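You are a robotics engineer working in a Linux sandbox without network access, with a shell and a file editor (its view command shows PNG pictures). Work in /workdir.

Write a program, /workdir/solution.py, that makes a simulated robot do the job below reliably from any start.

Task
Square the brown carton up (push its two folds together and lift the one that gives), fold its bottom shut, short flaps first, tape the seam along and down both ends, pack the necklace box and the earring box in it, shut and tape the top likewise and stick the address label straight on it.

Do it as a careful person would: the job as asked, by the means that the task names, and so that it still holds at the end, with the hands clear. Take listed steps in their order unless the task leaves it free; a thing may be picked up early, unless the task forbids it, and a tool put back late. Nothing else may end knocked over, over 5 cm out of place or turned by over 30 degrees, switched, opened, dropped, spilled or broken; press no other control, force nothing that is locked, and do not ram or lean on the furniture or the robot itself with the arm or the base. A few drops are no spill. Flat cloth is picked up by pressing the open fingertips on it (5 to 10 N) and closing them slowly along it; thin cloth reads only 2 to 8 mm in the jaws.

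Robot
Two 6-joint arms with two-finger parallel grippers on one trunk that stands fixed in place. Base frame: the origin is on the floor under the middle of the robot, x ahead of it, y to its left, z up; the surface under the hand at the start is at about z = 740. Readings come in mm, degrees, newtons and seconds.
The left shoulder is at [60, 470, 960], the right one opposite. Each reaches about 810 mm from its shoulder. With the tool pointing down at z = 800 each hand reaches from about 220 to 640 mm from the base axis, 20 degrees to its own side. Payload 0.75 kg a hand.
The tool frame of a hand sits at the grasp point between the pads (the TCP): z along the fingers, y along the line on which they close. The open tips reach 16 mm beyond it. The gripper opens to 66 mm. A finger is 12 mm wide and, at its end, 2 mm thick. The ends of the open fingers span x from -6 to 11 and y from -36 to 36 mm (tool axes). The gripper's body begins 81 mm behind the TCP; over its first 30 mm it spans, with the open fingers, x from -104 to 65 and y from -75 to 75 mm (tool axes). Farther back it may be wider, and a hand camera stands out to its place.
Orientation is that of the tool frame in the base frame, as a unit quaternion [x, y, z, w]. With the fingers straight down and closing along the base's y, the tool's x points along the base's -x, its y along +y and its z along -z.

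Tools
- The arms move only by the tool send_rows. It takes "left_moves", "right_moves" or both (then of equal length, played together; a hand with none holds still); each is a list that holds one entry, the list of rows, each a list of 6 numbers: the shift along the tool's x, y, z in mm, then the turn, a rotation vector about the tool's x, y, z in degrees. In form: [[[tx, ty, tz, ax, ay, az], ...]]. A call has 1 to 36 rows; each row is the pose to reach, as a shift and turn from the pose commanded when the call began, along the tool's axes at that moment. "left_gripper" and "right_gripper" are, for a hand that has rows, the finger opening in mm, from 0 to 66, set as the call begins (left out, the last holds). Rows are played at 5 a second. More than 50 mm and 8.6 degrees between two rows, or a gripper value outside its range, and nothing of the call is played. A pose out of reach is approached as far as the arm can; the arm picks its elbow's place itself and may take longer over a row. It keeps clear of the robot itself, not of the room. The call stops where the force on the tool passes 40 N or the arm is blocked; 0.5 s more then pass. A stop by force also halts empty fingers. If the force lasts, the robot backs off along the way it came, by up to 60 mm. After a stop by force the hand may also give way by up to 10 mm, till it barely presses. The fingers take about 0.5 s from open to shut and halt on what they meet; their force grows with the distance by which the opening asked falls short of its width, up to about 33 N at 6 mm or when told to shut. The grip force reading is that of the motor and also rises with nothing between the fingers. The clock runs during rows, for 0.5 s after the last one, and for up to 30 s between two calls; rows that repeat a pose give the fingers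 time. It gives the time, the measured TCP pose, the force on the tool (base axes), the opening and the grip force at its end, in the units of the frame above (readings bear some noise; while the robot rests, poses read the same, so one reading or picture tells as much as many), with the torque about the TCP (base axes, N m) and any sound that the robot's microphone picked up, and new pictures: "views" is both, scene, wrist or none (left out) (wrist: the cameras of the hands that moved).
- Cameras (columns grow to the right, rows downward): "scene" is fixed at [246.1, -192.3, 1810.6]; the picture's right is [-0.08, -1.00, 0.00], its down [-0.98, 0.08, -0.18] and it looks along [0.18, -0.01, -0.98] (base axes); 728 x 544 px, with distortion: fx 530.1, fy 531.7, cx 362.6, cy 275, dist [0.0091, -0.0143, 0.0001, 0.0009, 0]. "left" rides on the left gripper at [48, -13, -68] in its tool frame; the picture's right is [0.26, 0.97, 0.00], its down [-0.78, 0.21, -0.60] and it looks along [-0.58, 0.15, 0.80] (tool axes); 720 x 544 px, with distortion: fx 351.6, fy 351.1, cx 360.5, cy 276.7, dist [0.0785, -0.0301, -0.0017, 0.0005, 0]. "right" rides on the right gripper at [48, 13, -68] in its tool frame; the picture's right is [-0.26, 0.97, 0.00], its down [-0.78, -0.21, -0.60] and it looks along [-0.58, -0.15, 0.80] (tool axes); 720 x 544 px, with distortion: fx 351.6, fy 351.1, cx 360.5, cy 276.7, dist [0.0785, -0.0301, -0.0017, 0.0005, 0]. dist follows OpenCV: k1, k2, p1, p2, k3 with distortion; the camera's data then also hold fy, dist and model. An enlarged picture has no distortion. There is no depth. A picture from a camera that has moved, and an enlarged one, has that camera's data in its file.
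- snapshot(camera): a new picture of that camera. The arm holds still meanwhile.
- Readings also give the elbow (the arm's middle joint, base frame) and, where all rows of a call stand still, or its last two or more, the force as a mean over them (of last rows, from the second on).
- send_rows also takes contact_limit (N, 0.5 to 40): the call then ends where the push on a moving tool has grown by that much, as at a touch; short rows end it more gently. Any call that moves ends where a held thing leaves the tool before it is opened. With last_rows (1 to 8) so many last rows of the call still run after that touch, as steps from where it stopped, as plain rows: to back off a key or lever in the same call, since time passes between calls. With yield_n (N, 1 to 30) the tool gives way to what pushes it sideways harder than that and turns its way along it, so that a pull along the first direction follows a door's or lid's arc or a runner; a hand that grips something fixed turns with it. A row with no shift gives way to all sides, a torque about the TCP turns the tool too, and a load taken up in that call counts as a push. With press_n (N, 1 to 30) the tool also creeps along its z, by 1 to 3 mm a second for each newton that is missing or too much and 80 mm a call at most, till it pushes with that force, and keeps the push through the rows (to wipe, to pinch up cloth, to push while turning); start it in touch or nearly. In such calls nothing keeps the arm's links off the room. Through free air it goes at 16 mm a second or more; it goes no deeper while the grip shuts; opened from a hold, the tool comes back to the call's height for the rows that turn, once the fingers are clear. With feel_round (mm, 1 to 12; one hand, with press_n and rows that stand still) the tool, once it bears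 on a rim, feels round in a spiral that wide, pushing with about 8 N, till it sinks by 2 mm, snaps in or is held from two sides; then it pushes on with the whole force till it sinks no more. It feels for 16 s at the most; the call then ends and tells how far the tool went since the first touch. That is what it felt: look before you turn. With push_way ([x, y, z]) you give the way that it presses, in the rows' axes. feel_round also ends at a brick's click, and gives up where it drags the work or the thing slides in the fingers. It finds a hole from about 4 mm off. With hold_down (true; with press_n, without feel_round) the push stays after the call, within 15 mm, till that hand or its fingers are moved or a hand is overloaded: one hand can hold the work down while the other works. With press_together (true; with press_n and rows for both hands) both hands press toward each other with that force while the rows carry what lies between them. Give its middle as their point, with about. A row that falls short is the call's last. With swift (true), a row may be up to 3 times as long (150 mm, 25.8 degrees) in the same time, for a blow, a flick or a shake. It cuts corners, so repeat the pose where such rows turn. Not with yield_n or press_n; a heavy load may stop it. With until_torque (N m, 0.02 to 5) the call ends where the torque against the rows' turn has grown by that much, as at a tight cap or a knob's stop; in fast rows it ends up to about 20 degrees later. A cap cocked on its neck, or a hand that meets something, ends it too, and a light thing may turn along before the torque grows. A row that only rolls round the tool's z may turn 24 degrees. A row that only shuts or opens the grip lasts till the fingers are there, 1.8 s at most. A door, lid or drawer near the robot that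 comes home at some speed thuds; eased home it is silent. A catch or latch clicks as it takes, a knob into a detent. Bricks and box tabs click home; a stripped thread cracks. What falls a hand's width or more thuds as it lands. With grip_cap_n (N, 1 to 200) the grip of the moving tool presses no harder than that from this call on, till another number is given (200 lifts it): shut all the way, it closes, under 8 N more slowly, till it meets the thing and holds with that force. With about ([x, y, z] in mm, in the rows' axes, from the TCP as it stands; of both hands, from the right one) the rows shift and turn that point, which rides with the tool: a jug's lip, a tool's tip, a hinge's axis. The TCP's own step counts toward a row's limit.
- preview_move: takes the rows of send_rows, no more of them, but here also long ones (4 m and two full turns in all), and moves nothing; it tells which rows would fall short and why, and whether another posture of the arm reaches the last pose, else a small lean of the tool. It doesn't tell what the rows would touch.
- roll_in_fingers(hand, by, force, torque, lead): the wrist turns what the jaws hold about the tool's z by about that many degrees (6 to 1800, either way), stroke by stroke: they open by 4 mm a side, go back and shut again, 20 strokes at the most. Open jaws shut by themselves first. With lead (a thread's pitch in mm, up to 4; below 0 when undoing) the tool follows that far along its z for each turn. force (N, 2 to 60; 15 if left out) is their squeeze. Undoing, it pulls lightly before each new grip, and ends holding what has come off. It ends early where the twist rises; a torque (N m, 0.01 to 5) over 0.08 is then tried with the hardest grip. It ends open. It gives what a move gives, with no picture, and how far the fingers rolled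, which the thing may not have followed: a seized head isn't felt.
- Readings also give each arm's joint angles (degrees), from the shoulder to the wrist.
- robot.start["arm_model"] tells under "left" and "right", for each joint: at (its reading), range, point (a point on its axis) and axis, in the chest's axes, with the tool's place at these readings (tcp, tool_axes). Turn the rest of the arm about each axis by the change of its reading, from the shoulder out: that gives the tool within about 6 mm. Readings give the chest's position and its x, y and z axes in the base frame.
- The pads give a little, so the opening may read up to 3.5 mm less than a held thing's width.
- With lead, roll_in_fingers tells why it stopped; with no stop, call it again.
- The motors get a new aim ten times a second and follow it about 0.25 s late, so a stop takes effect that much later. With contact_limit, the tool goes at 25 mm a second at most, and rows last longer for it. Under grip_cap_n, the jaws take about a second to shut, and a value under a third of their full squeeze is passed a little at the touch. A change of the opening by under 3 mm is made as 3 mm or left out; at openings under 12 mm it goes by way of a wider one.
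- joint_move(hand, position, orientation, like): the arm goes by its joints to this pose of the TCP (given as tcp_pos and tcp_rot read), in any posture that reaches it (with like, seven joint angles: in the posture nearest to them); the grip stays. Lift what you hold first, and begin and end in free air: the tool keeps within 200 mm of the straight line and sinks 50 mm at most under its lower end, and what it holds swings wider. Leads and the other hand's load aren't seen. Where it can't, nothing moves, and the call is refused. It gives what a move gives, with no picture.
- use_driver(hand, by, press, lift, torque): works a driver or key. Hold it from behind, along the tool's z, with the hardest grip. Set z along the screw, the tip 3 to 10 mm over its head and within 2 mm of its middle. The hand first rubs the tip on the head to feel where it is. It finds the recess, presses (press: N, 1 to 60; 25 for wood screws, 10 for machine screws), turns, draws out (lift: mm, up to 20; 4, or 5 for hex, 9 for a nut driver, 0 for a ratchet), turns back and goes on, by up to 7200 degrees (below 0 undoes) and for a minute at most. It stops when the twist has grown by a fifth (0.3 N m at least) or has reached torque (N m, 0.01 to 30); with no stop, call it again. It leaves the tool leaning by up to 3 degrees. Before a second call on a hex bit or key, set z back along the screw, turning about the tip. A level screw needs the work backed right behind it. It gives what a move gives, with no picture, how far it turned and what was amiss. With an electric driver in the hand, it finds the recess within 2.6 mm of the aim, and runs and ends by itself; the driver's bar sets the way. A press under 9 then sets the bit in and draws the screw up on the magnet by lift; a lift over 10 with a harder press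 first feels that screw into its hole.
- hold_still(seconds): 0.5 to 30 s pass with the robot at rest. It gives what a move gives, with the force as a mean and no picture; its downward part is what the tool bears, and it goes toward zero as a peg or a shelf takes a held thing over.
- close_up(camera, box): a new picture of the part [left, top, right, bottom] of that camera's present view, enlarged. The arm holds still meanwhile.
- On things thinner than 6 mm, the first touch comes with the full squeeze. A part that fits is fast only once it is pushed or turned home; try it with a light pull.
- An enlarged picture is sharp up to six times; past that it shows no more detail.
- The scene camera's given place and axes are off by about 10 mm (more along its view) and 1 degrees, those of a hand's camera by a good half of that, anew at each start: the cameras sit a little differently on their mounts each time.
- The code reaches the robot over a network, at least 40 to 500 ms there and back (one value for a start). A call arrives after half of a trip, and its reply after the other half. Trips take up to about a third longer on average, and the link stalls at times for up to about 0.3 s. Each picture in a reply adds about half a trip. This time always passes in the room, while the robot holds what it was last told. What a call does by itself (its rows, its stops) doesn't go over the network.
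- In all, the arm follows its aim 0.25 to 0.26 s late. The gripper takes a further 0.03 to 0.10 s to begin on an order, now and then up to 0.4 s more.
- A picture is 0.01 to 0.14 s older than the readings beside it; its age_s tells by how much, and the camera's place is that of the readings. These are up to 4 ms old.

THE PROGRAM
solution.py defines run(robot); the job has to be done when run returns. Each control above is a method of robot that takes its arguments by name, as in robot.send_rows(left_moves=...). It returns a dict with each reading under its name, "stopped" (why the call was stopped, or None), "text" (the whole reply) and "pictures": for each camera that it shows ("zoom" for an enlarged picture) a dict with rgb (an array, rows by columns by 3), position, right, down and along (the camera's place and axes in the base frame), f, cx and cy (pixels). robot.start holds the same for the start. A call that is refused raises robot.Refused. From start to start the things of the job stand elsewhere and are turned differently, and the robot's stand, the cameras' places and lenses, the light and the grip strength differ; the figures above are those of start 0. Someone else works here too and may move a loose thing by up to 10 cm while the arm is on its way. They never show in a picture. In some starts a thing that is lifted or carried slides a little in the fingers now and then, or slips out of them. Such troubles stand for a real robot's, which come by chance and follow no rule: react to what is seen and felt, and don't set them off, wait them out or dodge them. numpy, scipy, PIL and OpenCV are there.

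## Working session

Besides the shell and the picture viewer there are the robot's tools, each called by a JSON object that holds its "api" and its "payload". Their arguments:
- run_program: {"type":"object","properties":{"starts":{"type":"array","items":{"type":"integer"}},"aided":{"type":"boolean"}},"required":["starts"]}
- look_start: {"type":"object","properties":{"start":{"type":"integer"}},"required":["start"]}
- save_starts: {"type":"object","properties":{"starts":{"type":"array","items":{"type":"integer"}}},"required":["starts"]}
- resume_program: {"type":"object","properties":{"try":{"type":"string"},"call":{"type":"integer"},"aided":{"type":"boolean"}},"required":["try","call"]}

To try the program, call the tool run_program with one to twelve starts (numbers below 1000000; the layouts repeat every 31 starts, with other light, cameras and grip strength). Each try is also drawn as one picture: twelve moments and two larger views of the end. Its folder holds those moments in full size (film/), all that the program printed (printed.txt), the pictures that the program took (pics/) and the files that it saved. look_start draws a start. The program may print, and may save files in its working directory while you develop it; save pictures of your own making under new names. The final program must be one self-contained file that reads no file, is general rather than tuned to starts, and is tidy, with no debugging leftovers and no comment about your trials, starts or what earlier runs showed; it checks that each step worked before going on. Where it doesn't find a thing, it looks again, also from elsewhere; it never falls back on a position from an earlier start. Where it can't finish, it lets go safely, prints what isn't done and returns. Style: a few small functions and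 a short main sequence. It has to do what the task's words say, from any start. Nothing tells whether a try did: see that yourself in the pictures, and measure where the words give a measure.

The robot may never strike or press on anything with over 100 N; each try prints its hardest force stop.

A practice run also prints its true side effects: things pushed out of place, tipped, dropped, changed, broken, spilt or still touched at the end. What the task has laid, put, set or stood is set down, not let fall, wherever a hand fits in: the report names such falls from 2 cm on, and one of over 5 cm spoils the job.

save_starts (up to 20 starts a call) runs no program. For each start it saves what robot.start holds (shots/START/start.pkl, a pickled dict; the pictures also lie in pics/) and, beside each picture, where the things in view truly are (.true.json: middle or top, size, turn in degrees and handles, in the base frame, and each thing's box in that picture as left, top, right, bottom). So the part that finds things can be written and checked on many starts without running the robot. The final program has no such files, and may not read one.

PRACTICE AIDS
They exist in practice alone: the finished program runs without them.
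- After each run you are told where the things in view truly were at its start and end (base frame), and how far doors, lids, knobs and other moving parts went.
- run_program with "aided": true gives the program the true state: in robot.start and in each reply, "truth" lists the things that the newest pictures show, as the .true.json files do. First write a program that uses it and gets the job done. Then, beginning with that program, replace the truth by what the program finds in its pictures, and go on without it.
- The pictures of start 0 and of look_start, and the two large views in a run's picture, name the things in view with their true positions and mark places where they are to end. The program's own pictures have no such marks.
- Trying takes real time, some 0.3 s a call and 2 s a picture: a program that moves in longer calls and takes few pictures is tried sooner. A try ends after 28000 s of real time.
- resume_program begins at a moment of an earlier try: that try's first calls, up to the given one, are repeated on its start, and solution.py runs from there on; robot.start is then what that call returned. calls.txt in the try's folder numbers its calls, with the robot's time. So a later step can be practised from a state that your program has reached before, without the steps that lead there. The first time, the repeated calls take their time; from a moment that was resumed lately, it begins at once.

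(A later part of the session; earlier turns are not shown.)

```bash
cd /workdir && cat src/s6_things.py src/s7_senses.py
```

```text
# ---------------------------------------------------------------- the things of the job

LONG, WIDE, TALL, FLAP, CARD = 210, 150, 101, 75, 3.5
TOP, END = (TALL + CARD) / 2, LONG / 2 + CARD
SHORT_FLAPS, LONG_FLAPS = (0, 2), (1, 3)
ROLLER = np.array([141.5, -48.5, 0])


class Thing(Box):
    """Something with a level x axis. Its parts, as boxes, and its look are given in its own frame."""
    weight, middle = 0, (0, 0, 0)

    @property
    def place(self):
        return np.r_[self.centre[:2], self.yaw]

    def placed(self, place, lift=0):
        return self.but(centre=np.r_[place[:2], self.centre[2] + lift], R=rz(place[2] - self.yaw) @ self.R)

    def boxes(self):
        return [part.moved(self.centre, self.R) for part in self.parts()]

    def sketch(self, *focus):
        home = self.placed((0, 0, 0))
        return self.look(*focus).moved(home.centre, home.R)

    def shaped(self, evidences):
        """The same, in the shape that fits the views best."""
        return self

    def variants(self):
        """The ways that it may lie after a mishap."""
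        return [self]


class Item(Thing):
    """A small box to be packed, with its x along its length."""

    def __init__(self, name, size, colour):
        super().__init__((0, 0, TABLE + size[2] / 2), np.eye(3), size)
        self.name, self.colour = name, colour

    def parts(self):
        return [span(-self.half, self.half)]

    def look(self):
        a, b, c = self.half - [5, 5, 0]
        lines = box_lines(self.parts()[0]) + rectangle(-a, a, -b, b, c)
        return Sketch(self.parts(), lines, [(area(-a, a, -b, b, c), self.colour, .6)], 4)

    def variants(self):
        a, b, c = sorted(2 * self.half, reverse=True)
        return [Item(self.name, size, self.colour).placed(self.place) for size in ((a, b, c), (a, c, b))]


class Label(Thing):
    name = 'label'

    def __init__(self, centre, R):
        super().__init__(centre, R, (90, 60, 0))

    def parts(self):
        return [span(-self.half, self.half)]

    def look(self):
        return Sketch([], rectangle(-45, 45, -30, 30, 0), [(area(-42, 42, -27, 27, 0), 'white', .5)], 4)


class Feeder(Thing):
    """The label feeder, with its origin in the middle of the label and its x from the label's free end inward."""
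    name = 'label feeder'

    def __init__(self):
        super().__init__((0, 0, TABLE + 75), np.eye(3), (190, 120, 0))

    def parts(self):
        return [span((-21, -60, -75), (97, 60, 0)), span((-45, -30, -4), (-21, 30, 0))]

    def look(self):
        body = span((-12, -60, -75), (97, 60, -1))
        rim = np.vstack([area(0, 90, y, y + 16, 0) for y in (-54, 38)] + [area(54, 90, -30, 30, 0)])
        return Sketch([body], box_lines(body) + rectangle(-45, 45, -30, 30, 0) * 2,
                      [(area(-10, 40, -25, 25, 0), 'white', .2), (rim, 'white', -.2)], 4)


class Gun(Thing):
    """The tape gun on its side, with its x from the handle to the roller."""
    name, weight, middle = 'tape gun', 4.5, (10, 0, 0)

    def __init__(self):
        super().__init__((0, 0, TABLE + 29), np.eye(3), (307, 125, 58))

    def parts(self):
        return [span((-153, -30, -17), (-27, -6, 17)), span((-14, -44, -29), (92, 61, 29)), span((90, -60, -29), (153, -20, 29))]

    def look(self):
        handle = span((-153, -30, -15), (-27, -6, 15))
        roll = [Box((39, 8.8, 1), rz(turn), (90, 52, 48)) for turn in (0, 60, 120)]
        rims = [(39, 8.8, 25, 52.5), (39, 8.8, -23, 52.5), (39, 8.8, 25, 36), (*ROLLER[:2], 25, 12, 12), (*ROLLER[:2], -25, 12, 12)]
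        faces = [(-90 + x, -18 + 12 * cos(a), 15 * sin(a)) for x in range(-55, 56, 10) for a in (0, 90, 180, 270)]
        return Sketch([handle] + roll, box_lines(handle) + [line for rim in rims for line in ring(circle(*rim))],
                      [(np.array(faces), 'red', .3), (circle(39, 8.8, 25, 26), 'red', .15)], 4)

    def variants(self):
        return [Gun().but(R=rx(roll)).placed(self.place) for roll in (0, 180)]


class Carton(Thing):
    """x runs along the seam and z out of the end that is in work. Sides 0 and 2 are the short walls, at +x and -x.

    shear is the angle between the walls; upper and lower are the flaps' angles at +z and -z, 0 when open, 90 when shut.
    """
    name = 'carton'

    def __init__(self):
        super().__init__((0, 0, 0), rx(90), (LONG, WIDE, TALL + 2 * FLAP))
        self.upper, self.lower, self.shear = (0, 0, 0, 0), (0, 0, 0, 0), 2

    @property
    def lying(self):
        return abs(self.R[2, 1]) > .7

    @property
    def shut(self):
        return min(self.upper[1::2]) > 75

    def folded(self, sides, angle):
        return self.but(upper=tuple(angle if side in sides else old for side, old in enumerate(self.upper)))

    def turned_over(self):
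        return self.but(R=rz(self.yaw), upper=(0,) * 4, lower=(90,) * 4).resting()

    def variants(self):
        if self.lower[0]:
            return [self, self.but(upper=(50,) * 4)]
        lying, standing = (self.but(R=rz(self.yaw) @ rx(roll)).resting() for roll in (90, 0))
        if min(self.upper) > 70:
            return [standing, self.but(R=rz(self.yaw) @ rx(-90)).resting(), self.turned_over(), standing.folded(LONG_FLAPS, 30)]
        if self.lying:
            return [lying.but(shear=shear).resting() for shear in (2, 25, 50, 75, 95)] + [standing.but(shear=90)]
        return [standing, standing.but(upper=(50,) * 4), lying]

    def resting(self):
        """The same, on the table."""
        lowest = min(box.centre[2] - np.abs(box.R[2]) @ box.half for box in self.boxes())
        return self.placed(self.place, TABLE - lowest)

    def wall(self, side):
        """A wall's middle, its axes with x outward, and its width, in the carton's frame."""
        short, lean = side in SHORT_FLAPS, self.shear - 90
        axes = rz(90 * side + lean * short)
        inner = rz(90 * side) @ X * LONG / 2 if short else rz(90 * side + lean) @ X * WIDE / 2
        return inner + axes[:, 0] * CARD / 2, axes, WIDE if short else LONG

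    def flap(self, side, angle, end=1):
        """A flap's hinge and its axes, x outward and z toward its free edge, in the carton's frame."""
        middle, axes, _ = self.wall(side)
        return middle + Z * end * (TALL / 2 - CARD * (side in SHORT_FLAPS)), axes @ rx(90 - 90 * end) @ ry(-angle)

    def on_flap(self, side, angle, out, along, up):
        hinge, axes = self.flap(side, angle)
        return self.at(*hinge + axes @ [out, along, up])

    def plate(self, side, angle, end=1):
        hinge, axes = self.flap(side, angle, end)
        return Box(hinge + axes[:, 2] * FLAP / 2, axes, (CARD, self.wall(side)[2] - 6, FLAP))

    def parts(self):
        walls = [Box(*self.wall(side)[:2], (CARD, self.wall(side)[2], TALL - 2 * CARD * (side in SHORT_FLAPS))) for side in range(4)]
        return walls + [self.plate(side, angle, end) for end, angles in ((1, self.upper), (-1, self.lower))
                        for side, angle in enumerate(angles) if angle is not None]

    def look(self, side=None):
        """The whole carton, or one of its upper flaps."""
        parts = self.parts()
        shown = parts if side is None else [self.plate(side, self.upper[side])]
        spots, rim = np.array(list(itertools.product((-1, 1), (-.6, .6), (-.5, .5)))), np.linspace((0, -1, 1), (0, 1, 1), 20)
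        return Sketch(parts, [line for box in shown for line in box_lines(box)],
                      [(np.vstack([box.spots(spots) for box in shown]), 'brown', .25),
                       (np.vstack([box.spots(rim) for box in shown[-8:]]), 'ribbed', .25 if side is None else .6)], 7)

    def racked(self, shear):
        """The same at another shear. Lying, its highest wall stays over where it was."""
        shift = self.R[:, 0] * WIDE / 2 * (cos(self.shear) - cos(shear)) * self.lying
        return self.moved(shift, np.eye(3)).but(shear=shear).resting()

    def shaped(self, evidences):
        shears = np.minimum(self.shear + np.arange(-12, 13, 2), 135) if self.lying else np.arange(81, 99, 1.5)
        cartons = [self.racked(shear) for shear in np.unique(np.where(shears < 12, 2, shears))]
        rows = [scan(evidences, each.sketch(), each.place, (6, 6), 0, 1.5, 1)[0] for each in cartons]
        carton, row = max(zip(cartons, rows), key=lambda pair: pair[1][3])
        carton = carton.placed(row[:3])
        for side in () if self.lying else LONG_FLAPS if self.shut else range(4):
            def worth(angle):
                sketch = carton.folded([side], angle).sketch(side)
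                said = sum(agreement(evidence, sketch, carton.place)[0][0] for evidence in evidences)
                return said / sketch.weights.sum() - .14 * ramp(abs(angle - self.upper[side]), 3, 14)

            angles = np.clip(self.upper[side] + np.arange(-48, 49, 3), -45, 130 if side in SHORT_FLAPS else 92)
            carton = carton.folded([side], max(set(angles), key=worth))
        return carton


def score(evidences, thing):
    sketch = thing.sketch()
    sums = [agreement(evidence, sketch, thing.place) for evidence in evidences]
    return sum(total[0] for total, _ in sums) / sum(weight for _, weight in sums)


def fit(evidences, guess, reach, turn):
    """The thing near the guess, in place and shape, that fits the views best."""
    rough = guess.placed(locate(evidences, guess.sketch(), guess.place, reach, turn))
    thing = rough.shaped(evidences)
    if thing is rough:
        return thing
    again = thing.placed(locate(evidences, thing.sketch(), thing.place, 25, 4))
    if norm(again.place[:2] - thing.place[:2]) > 3:
        again = again.but(upper=guess.upper).shaped(evidences)
        again = again.placed(locate(evidences, again.sketch(), again.place, 5, 3))
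    return again


# ---------------------------------------------------------------- knowing where things are

WATCH = {hand: postures(hand, *eye_pose(hand, np.array([215, 410 * s - 25, 1240]), (430, -70, 860), 0, 21))[0]
         for hand, s in SIDE.items()}
ITEMS = [Item('necklace box', (120, 50, 30), 'teal'), Item('earring box', (70, 50, 34), 'pink')]
SURROUNDINGS = [PLATFORM, span((175, -900, 640), (1100, 1100, TABLE)), span((745, -900, TABLE), (1100, 1100, 860))]


def table_edges(views):
    """x of the wooden table's front edge and y of its left edge: the last lines along which it gets much brighter."""
    def step(ahead, along, point):
        grid = np.array([[point(a, b) for b in along] for a in ahead], float)
        changes = []
        for view in views:
            colour = np.log(view.sample(grid) + 15.)
            colour[view.sample(grid, (~covered(view)).astype(np.uint8)) == 0] = np.nan
            changes.append(colour[4:] - colour[:-4])
        changes = np.ma.masked_invalid(np.concatenate(changes, 1))
        change = np.ma.median(changes, 1).filled(0) @ [2, 0, -1] * ramp(changes.count(1).min(1), 0, 25)
        return ahead[np.flatnonzero(change >= max(.15, change.max() * .45)).max(initial=0)]

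    front = step(range(172, 380, 3), range(-450, 150, 8), lambda x, y: (x, y, TABLE))
    return front, step(range(460, 150, -3), range(front + 20, 800, 6), lambda y, x: (x, y, TABLE))


class Job:
    """The robot and what it knows of the things round it."""

    def __init__(self, robot):
        self.bot, self.things, self.fixed, self.packed, self.retries = Bot(robot), {}, list(SURROUNDINGS), set(), 0
        self.gun_home = self.label = None

    @property
    def carton(self):
        return self.things['carton']

    def room(self, *without):
        return self.fixed + [box for name, thing in self.things.items() if name not in without for box in thing.boxes()]

    def withdraw(self, hands=SIDE):
        """Take those of the hands that are free to where they watch the work."""
        for arm in map(self.bot.arms.get, hands):
            if not arm.busy and not arm.held and np.abs(arm.goal - WATCH[arm.hand]).max() > 2:
                travel(self.bot, arm.hand, WATCH[arm.hand], self.room())

    def evidence(self, views, thing):
        top = skin(thing.boxes(), 1e3)[:, 2].max()
        hiding = [box for name, near in self.things.items() for box in near.boxes()
                  if name != thing.name and box.centre[2] > top]
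        hiding += [box.moved(*arm.pose) for arm in self.bot.arms.values() for box in arm.cargo() if arm.held.name != thing.name]
        return [Evidence(view, hiding) for view in views]

    def look_at(self, thing):
        """Evidence from enlarged pictures of all cameras that have the thing in view."""
        corners, views = skin(thing.boxes(), 1e3), []
        margin = max(30, 125 - thing.half[0])
        region = np.vstack([corners + [x, y, 0] for x in (-margin, margin) for y in (-margin, margin)])
        for camera, view in self.bot.whole_views.items():
            if camera in SIDE:
                if isinstance(self.bot.arms[camera].held, Gun) and not isinstance(thing, Gun):
                    continue
                (p, R), (offset, mount), view = self.bot.arms[camera].pose, camera_mount(camera), copy.copy(view)
                view.eye = p + R @ offset, R @ mount
            pixels = view.pixels(skin(thing.boxes(), 30))
            if ((pixels > 0) & (pixels < view.size)).all(1).mean() > .2:
                views.append(self.bot.view(camera, view.box_round(region)))
        return self.evidence(views, thing)

    def measure(self, *guesses):
        """Look for a thing round its guessed places and shapes, and keep the one that fits best."""
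        for _ in range(3):
            evidences = self.look_at(guesses[0])
            thing = best_fit(evidences, guesses, 110, 35)
            if norm(thing.place[:2] - guesses[0].place[:2]) < 30:
                break
            guesses = [thing]
        quality, seen = judge(evidences, thing.sketch(), thing.place)
        if quality < .33 or seen < .4:
            raise Lost(f'the {thing.name} is not seen')
        self.things[thing.name] = thing
        return thing

    def peer(self, hand, target, places):
        """Turn a hand's camera on the target from the first of the places that it reaches well."""
        options = {(rank, roll): [eye_pose(hand, place, target, roll)] for rank, place in enumerate(places) for roll in range(-150, 181, 30)}
        travel(self.bot, hand, Plan(hand, options, 66, self.room(), cost=lambda rank, _: rank * 5).joints[0], self.room(), 66)

    def search(self, *guesses, reach=200, turn=180):
        """Look for a thing all over the table; failing that, with each free hand from nearer by."""
        self.withdraw()
        views, target = [self.bot.view(camera) for camera in ('scene', *SIDE)], guesses[0].centre
        free = [hand for hand, arm in self.bot.arms.items() if not arm.busy and not arm.held]
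        for hand in [None] + sorted(free, key=lambda hand: norm(shoulder(hand) - target)):
            with suppress(Lost, NoWay):
                if hand:
                    self.withdraw()
                    home = unit((shoulder(hand) - target) * [1, 1, 0])
                    self.peer(hand, target, [np.r_[(target + home * back)[:2], 1150] for back in range(60, 400, 60)])
                    views += [self.bot.view(hand), self.bot.view()]
                return self.measure(best_fit(self.evidence(views, guesses[0]), guesses, reach, turn))
        raise Lost(f'the {guesses[0].name} was not found')

    def survey(self):
        self.withdraw()
        self.front, self.left_edge = table_edges([self.bot.view(camera) for camera in ('scene', *SIDE)])
        self.fixed.append(span((175, self.left_edge + 50, TABLE), (1100, 1100, 830)))
        self.search(Feeder().placed((570, self.left_edge - 170, 0)), turn=75)
        self.search(Gun().placed((490, -480, 0)), turn=60)
        for item in ITEMS:
            self.search(item.placed((self.front + 160, self.left_edge - 170, 0)), turn=90)
        self.search(Carton().resting().placed((470, -200, -90)))


def best_fit(evidences, guesses, reach, turn):
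    return max((fit(evidences, guess, reach, turn) for guess in guesses), key=lambda thing: score(evidences, thing))


def engage(job, name, planner):
    """Take hands to the starts of their plans for a thing and look again. Gives the thing and the plans, fitted to it."""
    for _ in range(3):
        before = job.things[name]
        plans = planner(before)
        job.withdraw([hand for hand in SIDE if all(plan.hand != hand for plan in plans)])
        for plan in plans:
            travel(job.bot, plan.hand, plan.joints[0], job.room(), plan.opening)
        now = job.measure(before)
        if norm(now.place[:2] - before.place[:2]) < 12 and abs(wrap(now.yaw - before.yaw)) < 4:
            turn = rz(now.yaw - before.yaw)
            for plan in plans:
                plan.poses = [(now.centre + turn @ (p - before.centre), turn @ R, *load) for p, R, *load in plan.poses]
            return now, *plans
    raise Trouble(f'the {name} does not keep still')


def push_flaps(job, plans):
    job.bot.follow({plan.hand: plan.poses[1:] for plan in plans}, speed=8)
    if any(norm(arm.aim[0] - arm.pose[0]) > 20 for arm in job.bot.arms.values()):
        raise Trouble('a flap does not give way')


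def leave(job, hands, *expected, height=70):
    """Take the hands away and see what has become of the thing."""
    rise(job.bot, hands, height)
    job.things[expected[0].name] = expected[0]
    job.withdraw()
    return job.measure(*expected)
```

```bash
cd /workdir && cat src/s8_a_carton.py
```

```text
# ---------------------------------------------------------------- where to work

def clearance(things, room):
    return gaps(skin([box for thing in things for box in thing.boxes()], 40), room).min()


def lack(have, need):
    return max(0, need - have)


def elbow_room(hand, pose, opening, room, touching=False):
    """How far a hand in the pose keeps from the room, less what it lacks in reach and in its joints' play."""
    return max((clearances(hand, q, opening, room, None, touching).min() - lack(q[2], 30)
                - 3 * lack(min(joint_margin(q), q[4] - 10), 12) for q in postures(hand, *pose[:2])[:1]), default=-99)


def blend(thing, place, shares=(0, .33, .66, 1), lift=0):
    """The thing on its way to a place."""
    step = np.r_[place[:2] - thing.place[:2], wrap(place[2] - thing.yaw)]
    return [thing.placed(thing.place + step * share, lift) for share in shares]


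def near(thing, place, within, turn):
    return norm(thing.place[:2] - place[:2]) < within and abs(wrap(thing.yaw - place[2])) < turn


def cheapest(cost, ideal, weights, *ranges):
    """The place (x, y, yaw) from the ranges with the least sum of its cost and its weighted distance from the ideal."""
    places = np.array(list(itertools.product(*ranges)), float)
    distances, best = np.abs(places - ideal) @ weights, (np.inf, None)
    for k in np.argsort(distances):
        if distances[k] < best[0]:
            best = min(best, (distances[k] + cost(places[k]), k))
    return places[best[1]]


def choose_places(job):
    """Places for squaring the carton, for folding and taping it, for turning it over and for raising the tape gun."""
    flat, gun = job.carton, job.things['tape gun']
    job.gun_rest = gun.placed((job.front + 250, job.left_edge - 925, 0))
    stays = job.things['label feeder'].boxes() + job.gun_rest.boxes() + [job.leaflet]
    erect = flat.but(shear=90, R=np.eye(3)).resting()
    turns = somersault(erect.folded(range(4), 90))

    def squaring(place):
        carton = flat.placed(place)
        hands = [elbow_room('left', anchor(carton, 18, 0, up), 0, stays) for up in (0, 50)] + [elbow_room('right', notch(carton, 2, 12), 66, stays)]
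        return (3 * lack(min(hands), 12) + 4 * lack(clearance([carton, sheared(carton, 135)], stays), 20)
                + 2 * lack(anchor(carton, 0, 0)[0][0], job.front + 30) + 2 * lack(place[0], job.front + 100)
                + 2 * lack(720, norm(carton.at(-150, 0, 100)[:2] - shoulder('left')[:2])))

    def working(place):
        return 3 * lack(clearance([erect.placed(place)], stays), 40) + 3 * lack(place[0], job.front + 70)

    def packing(place):
        return working(place) + 4 * lack(622, norm(place[:2] - shoulder('left')[:2]))

    def turning(place):
        steps = [step.placed(place) for step in turns[::2]]
        hands = [elbow_room(hand, spindle(step, hand, 1, 0, 20), 66 * (hand == 'right'), stays) for hand in SIDE for step in steps[::5]]
        return 3 * lack(clearance(steps, stays), 25) + 3 * lack(min(hands), 10) + 3 * lack(place[0], job.front + 55)

    def raising(place):
        return 4 * lack(clearance([gun.placed(place)], [job.leaflet]), 25) + lack(place[0], job.front + 150)

    job.squaring_place = cheapest(squaring, (465, -200, -90), (.4, .1, .6), range(405, 501, 15), range(-360, -60, 10), range(-100, -59, 10))
    if near(flat, np.array([462, -220, -88]), 150, 13) and 425 < flat.place[0] < 500 and squaring(flat.place) < 10:
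        job.squaring_place = flat.place
    job.bottom_place = cheapest(working, (395, -85, -50), (1, .7, 4), range(355, 446, 10), range(-145, -20, 10), (-58, -50))
    job.top_place = cheapest(packing, (395, -40, -50), (1, .7, 4), range(345, 446, 10), range(-100, 0, 10), (-58, -50))
    job.turning_place = cheapest(turning, (410, -90, -86), (1, .3, 3), range(365, 456, 15), range(-210, -20, 15), (-86, -78))
    job.raising_place = cheapest(raising, (470, -460, 32), (1, 1, 1), range(410, 531, 15), range(-520, -440, 20), [32])
    square, turned = flat.placed(job.squaring_place), [step.placed(job.turning_place) for step in turns]
    hands = [('left', anchor(square, 10, 0), 0), ('right', notch(square, 2, 12), 66),
             ('left', spindle(turned[-1], 'left', 1, 0, 20), 0), ('right', spindle(turned[-1], 'right', 1, 0, 20), 66)]
    cartons = blend(flat, job.squaring_place)[1:] + [sheared(square, 135)] + turned
    boxes = [box for hand, pose, opening in hands for q in postures(hand, *pose[:2])[:1] for box in arm_boxes(hand, q, opening)]
    job.keep_out = ([box.grown(15) for box in boxes + [box for carton in cartons for box in carton.boxes()]]
                    + [erect.placed(place).grown(45) for place in (job.bottom_place, job.top_place, job.turning_place)])


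# ---------------------------------------------------------------- the two small boxes

def item_grip(item, height=0, lean=16):
    return item.at(-4, 0, item.half[2] - 1) + Z * height, item.R @ aimed(0, 90 - lean)


def pick_item(job, name, leans=(16,)):
    bot = job.bot

    def planner(item):
        options = {(turn, lean): [item_grip(item.placed(item.place + [0, 0, turn]), height, lean) for height in (70, 28, 0)]
                   for turn in (0, 180) for lean in leans}
        return [Plan('left', options, 66, job.room(name), cost=lambda _, lean: lean / 2)]

    item, plan = engage(job, name, planner)
    bot.go('left', plan.poses[1])
    bot.settle('left')
    if not near(job.measure(item), item.place, 6, 5):
        raise Lost(f'the {name} has moved')
    bot.go('left', plan.poses[2], speed=8)
    bot.grip('left', 0, 12)
    if abs(bot.left.opening + 1 - 2 * item.half[1]) > 5:
        raise Trouble(f'the {name} is not between the fingers')
    item = job.things.pop(name).placed(item.place + [0, 0, plan.key[0]])
    bot.left.held = item.seen_from(*bot.left.pose)
    bot.go('left', plan.poses[0])


def holding(held, thing, height=0):
    """Tool pose that brings what is held to where the thing is, or above it."""
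    R = thing.R @ held.R.T
    return thing.centre + Z * height - R @ held.centre, R


def set_item_down(job):
    """Stand the box that the left hand holds on a free part of the table."""
    bot, held = job.bot, job.bot.left.held
    item = held.but(centre=Z * (TABLE + held.half[2]), R=np.eye(3))
    room = job.room()
    things = [box for thing in job.things.values() for box in thing.boxes()]

    def cost(place):
        there = item.placed(place)
        corners = there.skin()
        tight = (lack(clearance([there], job.keep_out), 5) + lack(clearance([there], things), 25)
                 + lack(corners[:, 0].min(), job.front - 8) + lack(job.left_edge + 15, corners[:, 1].max()))
        return 4 * tight + 2 * lack(min(elbow_room('left', pose, 66, room, True) for pose in (item_grip(there), holding(held, there))), 8)

    item = item.placed(cheapest(cost, (job.front + 110, job.left_edge - 50, -45), (.05, .05, .02),
                                range(job.front + 20, 660, 20), range(0, job.left_edge, 15), (45, 0, -45, -90, -135)))
    plan = Plan('left', {(): [holding(held, item, height) for height in (70, 20, 0)]}, 50, room)
    travel(bot, 'left', plan.joints[0], room)
    bot.go('left', plan.poses[1])
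    bot.settle('left')
    bot.go('left', plan.poses[2], speed=5)
    bot.grip('left', 66)
    bot.left.held = None
    leave(job, ['left'], item)


def clear_the_way(job):
    """Move the tape gun and the small boxes aside if they lie where the carton or the hands will need room."""
    if clearance([job.things['tape gun']], job.keep_out) < 0:
        bring_gun(job, job.gun_rest.place)
    job.gun_rest = job.things['tape gun']
    for name in sorted((item.name for item in ITEMS), key=lambda name: -job.things[name].centre[1]):
        if clearance([job.things[name]], job.keep_out) < -4:
            pick_item(job, name, (16, 32, 45))
            set_item_down(job)


def pack_item(job, name, side):
    """Lay a box in the carton beside the seam. It goes in tilted, so that the gripper clears the flaps."""
    bot = job.bot
    pick_item(job, name)
    held = bot.left.held

    def inside(carton):
        height = 2 * CARD + 1 + held.half[1] * sin(16) + held.half[2] * cos(16)
        return held.but(centre=carton.at(0, side * 29, height - TOP), R=carton.R @ rx(side * 16))

    def planner(carton):
        p, R = holding(held, inside(carton))
        poses = [(p + Z * 185, R @ ry(-14))] + [(p + Z * height, R) for height in (120, 40, 0)]
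        return [Plan('left', {(): poses}, 50, job.room())]

    carton, plan = engage(job, 'carton', planner)
    bot.go('left', plan.poses[1])
    bot.settle('left')
    bot.go('left', *plan.poses[2:], speed=8)
    bot.grip('left', 60)
    bot.left.held = None
    p, R = plan.poses[-1]
    bot.go('left', (p - R[:, 2] * 15, R), plan.poses[2], plan.poses[0], speed=10)
    if not is_packed(job, held):
        job.things[name] = held.placed(carton.place).variants()[0]
        raise Lost(f'the {name} is not seen in the carton')


def is_packed(job, item):
    """Whether a fair part of the box is seen on the carton's floor."""
    job.withdraw()
    carton = job.measure(job.carton)
    floor = area(-90, 90, -60, 60, 2 * CARD + 30 - TOP, 4)
    for evidence in job.look_at(carton):
        points = carton.centre + floor @ carton.R.T
        points = points[in_sight(evidence.view.eye[0], points, carton.boxes())]
        if len(points) and evidence.view.sample(points[None], colour_maps(evidence.view.rgb)[item.colour]).sum() * 16 > 700:
            job.packed.add(item.name)
            job.things.pop(item.name, None)
    return item.name in job.packed


# ---------------------------------------------------------------- squaring the carton and standing it up

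def drag_flat(job, share=1):
    """Slide the flat carton to its place under two pressing fingertips, or as far as they reach."""
    bot, force = job.bot, 7

    def press(carton, hand, x, z, dip, roll, height=0, force=0):
        point = np.r_[carton.at(x, 0, z)[:2], TABLE + 10 + height]
        return tip_at(point, aimed(heading(job.carton.at(x, 0, z) - shoulder(hand)), dip, roll), Z * force)

    def way(carton):
        return blend(carton, job.squaring_place, np.linspace(0, share, 4))

    def planner(carton):
        return [Plan(hand, {key: [press(carton, hand, *key, 40)] + [press(step, hand, *key) for step in way(carton)]
                            for key in itertools.product(xs, (-30, 30, -100, 100), (90, 75, 60, 50, 42), (0, 90, -90))},
                     0, job.room('carton'), cost=lambda x, z, dip, roll: (90 - dip) * (.3 if roll else .5) + abs(z) / 10)
                for hand, xs in (('left', (-150, -90, -50)), ('right', (150, 110)))]

    try:
        carton, *plans = engage(job, 'carton', planner)
    except NoWay:
        if share < .4:
            raise
        return drag_flat(job, share * .55)
    steps = way(carton)
    for part, *bearing in ((steps[:1], 2, 0), (steps[:1], 0, force), (steps[1:], 0, force), (steps[-1:], 0, 0)):
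        bot.follow({plan.hand: [press(step, plan.hand, *plan.key, *bearing) for step in part] for plan in plans},
                   speed=7, turn=3)
    return leave(job, SIDE, steps[-1], height=50)


def fold_frame(carton):
    """Middle of the lowest wall of a lying carton, on the table, and the way along it."""
    along = carton.R[:, 0]
    return np.r_[carton.centre[:2], TABLE] - along * WIDE / 2 * cos(carton.shear) + carton.R[:, 2] * 30, along


def sheared(carton, shear):
    """A lying carton at another shear, with its lowest wall where it was."""
    return carton.moved(carton.R[:, 0] * WIDE / 2 * (cos(shear) - cos(carton.shear)), np.eye(3)).but(shear=shear).resting()


def anchor(carton, gap, force, height=0):
    """Left fingertips on the table against the lower left fold."""
    origin, along = fold_frame(carton)
    return tip_at(origin - along * (LONG / 2 + 1 + gap) + Z * height, frame(along * sin(42) - Z * cos(42), along), -along * force)


def notch(carton, angle, gap=0, push=0, down=0):
    """Right hand, open, with the tip of its outer finger in the right fold, which has come round by the angle."""
    origin, along = fold_frame(carton)
    outward = along * cos(angle) + Z * sin(angle)
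    point = origin + along * (LONG / 2 + gap) + Z * CARD + outward * WIDE
    return tip_at(point, frame(-along * sin(27) - Z * cos(27), -along), along * push + outward * down, -33)


def square_up(job):
    """Push the folds together and lift the right one round, well past square, since the card springs back."""
    bot = job.bot

    def planner(carton):
        first, room = max(2, carton.shear - 5), job.room('carton')
        lefts = [anchor(carton, 20, 0, 50), anchor(carton, 9, 0)]
        rights = [shifted(notch(carton, first, 13), Z * 50)] + [notch(carton, angle, 13) for angle in (first, 45, 90, 140)]
        return [Plan('left', {(): lefts}, 0, room), Plan('right', {(): rights}, 66, room)]

    carton, *plans = engage(job, 'carton', planner)
    first = max(2, carton.shear - 5)
    bot.follow({'left': [anchor(carton, 9, 0, 6), anchor(carton, 4, 0)],
                'right': [notch(carton, first, gap) for gap in (13, 6)]}, speed=6)
    bot.settle('right', .7)
    bot.follow({'left': [anchor(carton, 0, 1, -1)], 'right': [notch(carton, first, 0, 1)]}, speed=3)
    for angles, speed in (([first] + list(range(5, 16, 5)), 4), (range(22, 41, 9), 8), (range(50, 91, 10), 10)):
        angles = [angle for angle in angles if angle >= carton.shear]
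        pushes = np.interp(angles, (15, 40, 90), (16, 7, 3))
        if angles:
            bot.follow({'left': [anchor(carton, 0, max(push, 7), -1) for push in pushes],
                        'right': [notch(carton, angle, 0, push) for angle, push in zip(angles, pushes)]}, speed=speed)
    bot.go('right', notch(carton, 90, down=8))
    bot.go('left', anchor(carton, 15, 0, 10), anchor(carton, 25, 0, 60), anchor(carton, 80, 0, 130))
    bot.go('right', *(notch(carton, angle, down=8) for angle in range(100, 141, 10)), speed=8)
    bot.wait(5)
    bot.go('right', *(notch(carton, angle, down=(angle - 90) / 10) for angle in (130, 120, 110)), speed=8)
    bot.go('right', shifted(notch(carton, 110), Z * 30), speed=8)
    leave(job, ['right'], *(sheared(carton, shear) for shear in (92, 66, 40, 10)), height=40)


def flap_grip(carton, side, depth, along, slant, flip):
    """Jaws on the free edge of a long flap."""
    hinge, axes = carton.flap(side, carton.upper[side])
    return carton.at(*hinge + axes @ [0, along, FLAP - depth]), carton.R @ axes @ rx(slant) @ frame(-Z, X * flip)


def move_by_flap(job, side, ways, slants):
    """Take the carton by a long flap with the right hand and move it along the best of the ways."""
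    bot = job.bot

    def planner(carton):
        room, options = job.room('carton'), {}
        for way in ways(carton):
            tight = 2 * lack(clearance(way[1:-1], room[len(SURROUNDINGS):]), 20)
            for key in itertools.product((0, -20), slants, (1, -1)):
                options[(tight, way[-1], *key)] = ([flap_grip(way[0], side, -25, *key)] + [flap_grip(step, side, 11, *key) for step in way]
                                                   + [flap_grip(way[-1], side, -30, *key)])
        return [Plan('right', options, 44, room, cost=lambda tight, *_: tight)]

    carton, plan = engage(job, 'carton', planner)
    bot.go('right', plan.poses[1], speed=8)
    bot.settle('right')
    bot.grip('right', 0)
    if not 1 < bot.right.opening < 6:
        raise Trouble('the flap is not between the fingers')
    bot.go('right', *plan.poses[2:-2], speed=12)
    bot.go('right', plan.poses[-2], speed=6)
    bot.grip('right', 30)
    bot.go('right', plan.poses[-1], speed=10)
    leave(job, ['right'], plan.key[1], height=30)


def stand_up(job):
    """Tip the lying carton onto its top flaps."""
    def ways(carton):
        for x, y in itertools.product({max(x, job.front + 70) for x in (385, 415)}, (-110, -160, -220, -280)):
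            yield [step.but(R=step.R @ rx(-angle)).placed(step.place, lift).folded([1], bend) for angle, lift, bend in
                   ((0, 0, -8), (10, 55, -4), (25, 100, 0), (45, 120, 0), (65, 120, 0), (90, 100, 0), (90, 47, 0))
                   for step in blend(carton, np.array([x, y, max(carton.yaw, -88)]), [angle / 90])]

    move_by_flap(job, 1, ways, (-20, -10, 0, 10, 20))


def carry(job, place):
    move_by_flap(job, 3, lambda carton: [[carton] + blend(carton, place, lift=22) + [carton.placed(place)]], (-10, 0, 10, 20))


# ---------------------------------------------------------------- moving the carton between two hands

def clasp(job, way, grasp, keys, openings):
    """Press on both short walls and move the carton through the poses of a way."""
    bot = job.bot

    def planner(carton):
        steps = way(carton)
        stages = [(steps[0], 20)] + [(step, 0) for step in steps] + [(steps[-1], 20)]
        rooms = [job.room('carton') + step.boxes() for step, _ in stages]
        return [Plan(hand, {key: [grasp(step, hand, *key, gap) for step, gap in stages] for key in keys[hand]},
                     openings[hand], rooms) for hand in SIDE]

    carton, *plans = engage(job, 'carton', planner)
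    steps = way(carton)
    for part, gap, force, speed in ((steps[:1], 3, 0, 6), (steps[:1], 0, 12, 6), (steps[1:-1], 0, 12, 9),
                                    (steps[-1:], 0, 12, 6), (steps[-1:], 0, 0, 6), (steps[-1:], 20, 0, 8)):
        bot.follow({plan.hand: [grasp(step, plan.hand, *plan.key, gap, force) for step in part] for plan in plans},
                   speed=speed, turn=4)
    return steps[-1]


def on_end(carton, hand, R, z, gap, force):
    outward = -SIDE[hand] * carton.R[:, 0]
    return tip_at(carton.at(0, 0, z) + outward * (END + gap), R, outward * force)


def slide_shut(job, place):
    """Carry the carton level when its flaps give no hold."""
    def grasp(carton, hand, slant, roll, gap, force=0):
        return on_end(carton, hand, aimed(carton.yaw + 180 * (hand == 'right') + slant[0], slant[1], roll), -5, gap + 3, force)

    slants = {'left': ((-40, 35), (-14, 60), (-25, 13), (0, 10)), 'right': ((-20, 35), (0, 60), (-20, 13), (0, 10))}
    keys = {hand: list(itertools.product(slants[hand], (0, 180))) for hand in SIDE}
    end = clasp(job, lambda carton: [carton] + blend(carton, place, lift=20) + [carton.placed(place)], grasp, keys,
                {'left': 0, 'right': 0})
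    leave(job, SIDE, end)


def somersault(carton):
    """The carton, standing or lying on its side, on its way till it stands upside down."""
    first = 90 * carton.lying
    stages = ((20, 18), (45, 20), (70, 40), (90, 60), (110, 50), (135, 35), (160, 30), (180, 25), (180, 0))
    return [carton.but(R=carton.R @ rx(first - angle)).resting().moved(Z * lift, np.eye(3))
            for angle, lift in ((first, 0), (first, 15)) + stages[3 * carton.lying:]]


def spindle(carton, hand, flip, roll, gap, force=0):
    """The left fingertips as a fixed point to turn about; the open right hand as a chuck that turns the carton."""
    if hand == 'left':
        return on_end(carton, hand, aimed(carton.yaw, 13, roll), -13, gap + 3, force)
    tilt = np.interp(carton.R[2, 2], (-1, -.9, .7, 1), (-10, -4, 3, 15))
    return on_end(carton, hand, carton.R @ ry(-tilt) @ frame(-X, Y * flip), -13, gap + 5 * abs(sin(tilt)), force)


def turn_over(job):
    keys = {'left': [(1, 0), (1, 180)], 'right': [(1, 0), (-1, 0)]}
    end = clasp(job, somersault, spindle, keys, {'left': 0, 'right': 66})
    leave(job, SIDE, *end.but(R=rz(end.yaw)).variants()[2::-1])


# ---------------------------------------------------------------- folding the flaps

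def push_plan(job, carton, hand, side, stages, bearings, dips, room=()):
    """Closed fingertips through stages (the flap's angle; out, along and up on it), clear of the other hand's half."""
    outward = carton.R @ carton.wall(side)[1][:, 0]
    room = job.room('carton') + [Box(carton.centre - outward * 100 + Z * 200, frame(outward, Z), (260, 400, 200)), *room]
    first, last = stages[0][0], stages[-1][0]
    options = {(bearing, dip, roll): [tip_at(carton.on_flap(side, *stage), aimed(
        heading(-outward) + bearing, dip[0] + (dip[1] - dip[0]) * (stage[0] - first) / (last - first), roll)) for stage in stages]
        for bearing in bearings for dip in dips for roll in (0, 90, 180, -90)}
    return Plan(hand, options, 0, [room + carton.folded([side], stage[0]).boxes() for stage in stages])


def fold_plan(job, carton, hand, side, last, along=0, room=()):
    angles = np.linspace(min(carton.upper[side], 45), last, 8)
    stages = [(angles[0], 27, along, 55)] + [(angle, CARD / 2, along, 55) for angle in angles]
    dips = ((45, 60), (55, 70), (60, 80)) if last > 100 else ((35, 45), (45, 55), (55, 65))
    return push_plan(job, carton, hand, side, stages, (-40, -20, 0, 20, 40, 55, 70), dips, room)


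def fold_short_flaps(job):
    carton, *plans = engage(job, 'carton', lambda carton: [fold_plan(job, carton, 'left', 2, 122), fold_plan(job, carton, 'right', 0, 122)])
    push_flaps(job, plans)
    leave(job, SIDE, carton.folded(SHORT_FLAPS, 62), height=80)


def crimp(job, side):
    """Squeeze a short flap down toward its wall till the crease has set."""
    bot = job.bot

    def planner(carton):
        Q = carton.R @ rz(90 * side)
        options = {(y, lean, flip): [tip_at(carton.centre + Q @ [x, y, z], Q @ frame(-Z, X * flip) @ ry(-lean))
                                     for x, z in ((98, 109), (94, 16), (102, 16))]
                   for y in (-20, 0, 20) for lean in (0, 10, 20, -10, -20) for flip in (1, -1)}
        return [Plan('right', options, 66, job.room('carton') + carton.folded([side], None).boxes())]

    carton, plan = engage(job, 'carton', planner)
    bot.go('right', *plan.poses[1:], speed=10)
    with suppress(Dropped):
        bot.grip('right', 14)
    bot.wait(12)
    bot.grip('right', 66)
    leave(job, ['right'], carton.folded([side], 88), height=95)


def spread_long_flaps(job):
    """Bend the long flaps outward, to make room for the gripper."""
    def planner(carton):
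        return [push_plan(job, carton, hand, side, [(first, -24, 0, 105), (first, -24, 0, 58)] + [
            (angle, -10, 0, 58) for angle in np.linspace(first, -48, 4)[1:]], range(-90, 91, 30), ((55, 55), (65, 65), (75, 75)))
            for hand, side in zip(SIDE, LONG_FLAPS) for first in [carton.upper[side]]]

    carton, *plans = engage(job, 'carton', planner)
    push_flaps(job, plans)
    job.bot.follow({plan.hand: [shifted(plan.poses[-1], Z * 50 - carton.R[:, 1] * SIDE[plan.hand] * 12)] for plan in plans}, speed=10)
    leave(job, SIDE, carton.folded(LONG_FLAPS, -15), height=30)


def bear_down(job, force):
    """Have the left hand press on the carton where it is, and stay there."""
    p, R = job.bot.left.aim
    job.bot.go('left', (p, R, wrench(Z * force, R @ [4, 0, 16])), speed=4)
    job.bot.left.busy = True


def seam_plan(job, carton):
    """The open left hand comes in over the flap that has sprung up and lands astride the seam, clear of the gun's way."""
    carton = carton.folded(range(4), 90)
    room = job.room('carton') + carton.boxes() + gun_room(carton, (15, 66, 25), (15, 110, 25))
    return Plan('left', {(bearing, dip, roll): [tip_at(carton.at(-70, y, TOP + z), aimed(carton.yaw + bearing, dip, roll))
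                                                for y, z in ((16, 77), (16, 47), (8, 22), (0, 0))]
                         for bearing in (0, -15, -30) for dip in (38, 45, 52, 60) for roll in (0, 180)}, 66, room)


def shut_long_flaps(job):
    """Fold both long flaps and leave the right hand on its own."""
    def planner(carton):
        return [fold_plan(job, carton, 'left', 1, 92), fold_plan(job, carton, 'right', 3, 92, 12, seam_plan(job, carton).boxes())]

    carton, *plans = engage(job, 'carton', planner)
    push_flaps(job, plans)
    job.bot.right.busy = True
    rise(job.bot, ['left'], 80)
    job.things['carton'] = carton.folded([0, 2, 3], 90).folded([1], 45)


def hold_flaps(job):
    """Leave the left hand holding both long flaps shut."""
    bot = job.bot
    carton, plan = engage(job, 'carton', lambda carton: [seam_plan(job, carton)])
    bot.go('left', *plan.poses[1:], speed=8)
    bear_down(job, 13)
    hands, bot.right.busy = ['right'] * bot.right.busy, False
    if not leave(job, hands, carton.folded(range(4), 90), height=80).shut:
        raise Trouble('the long flaps do not stay shut under the hand')
```

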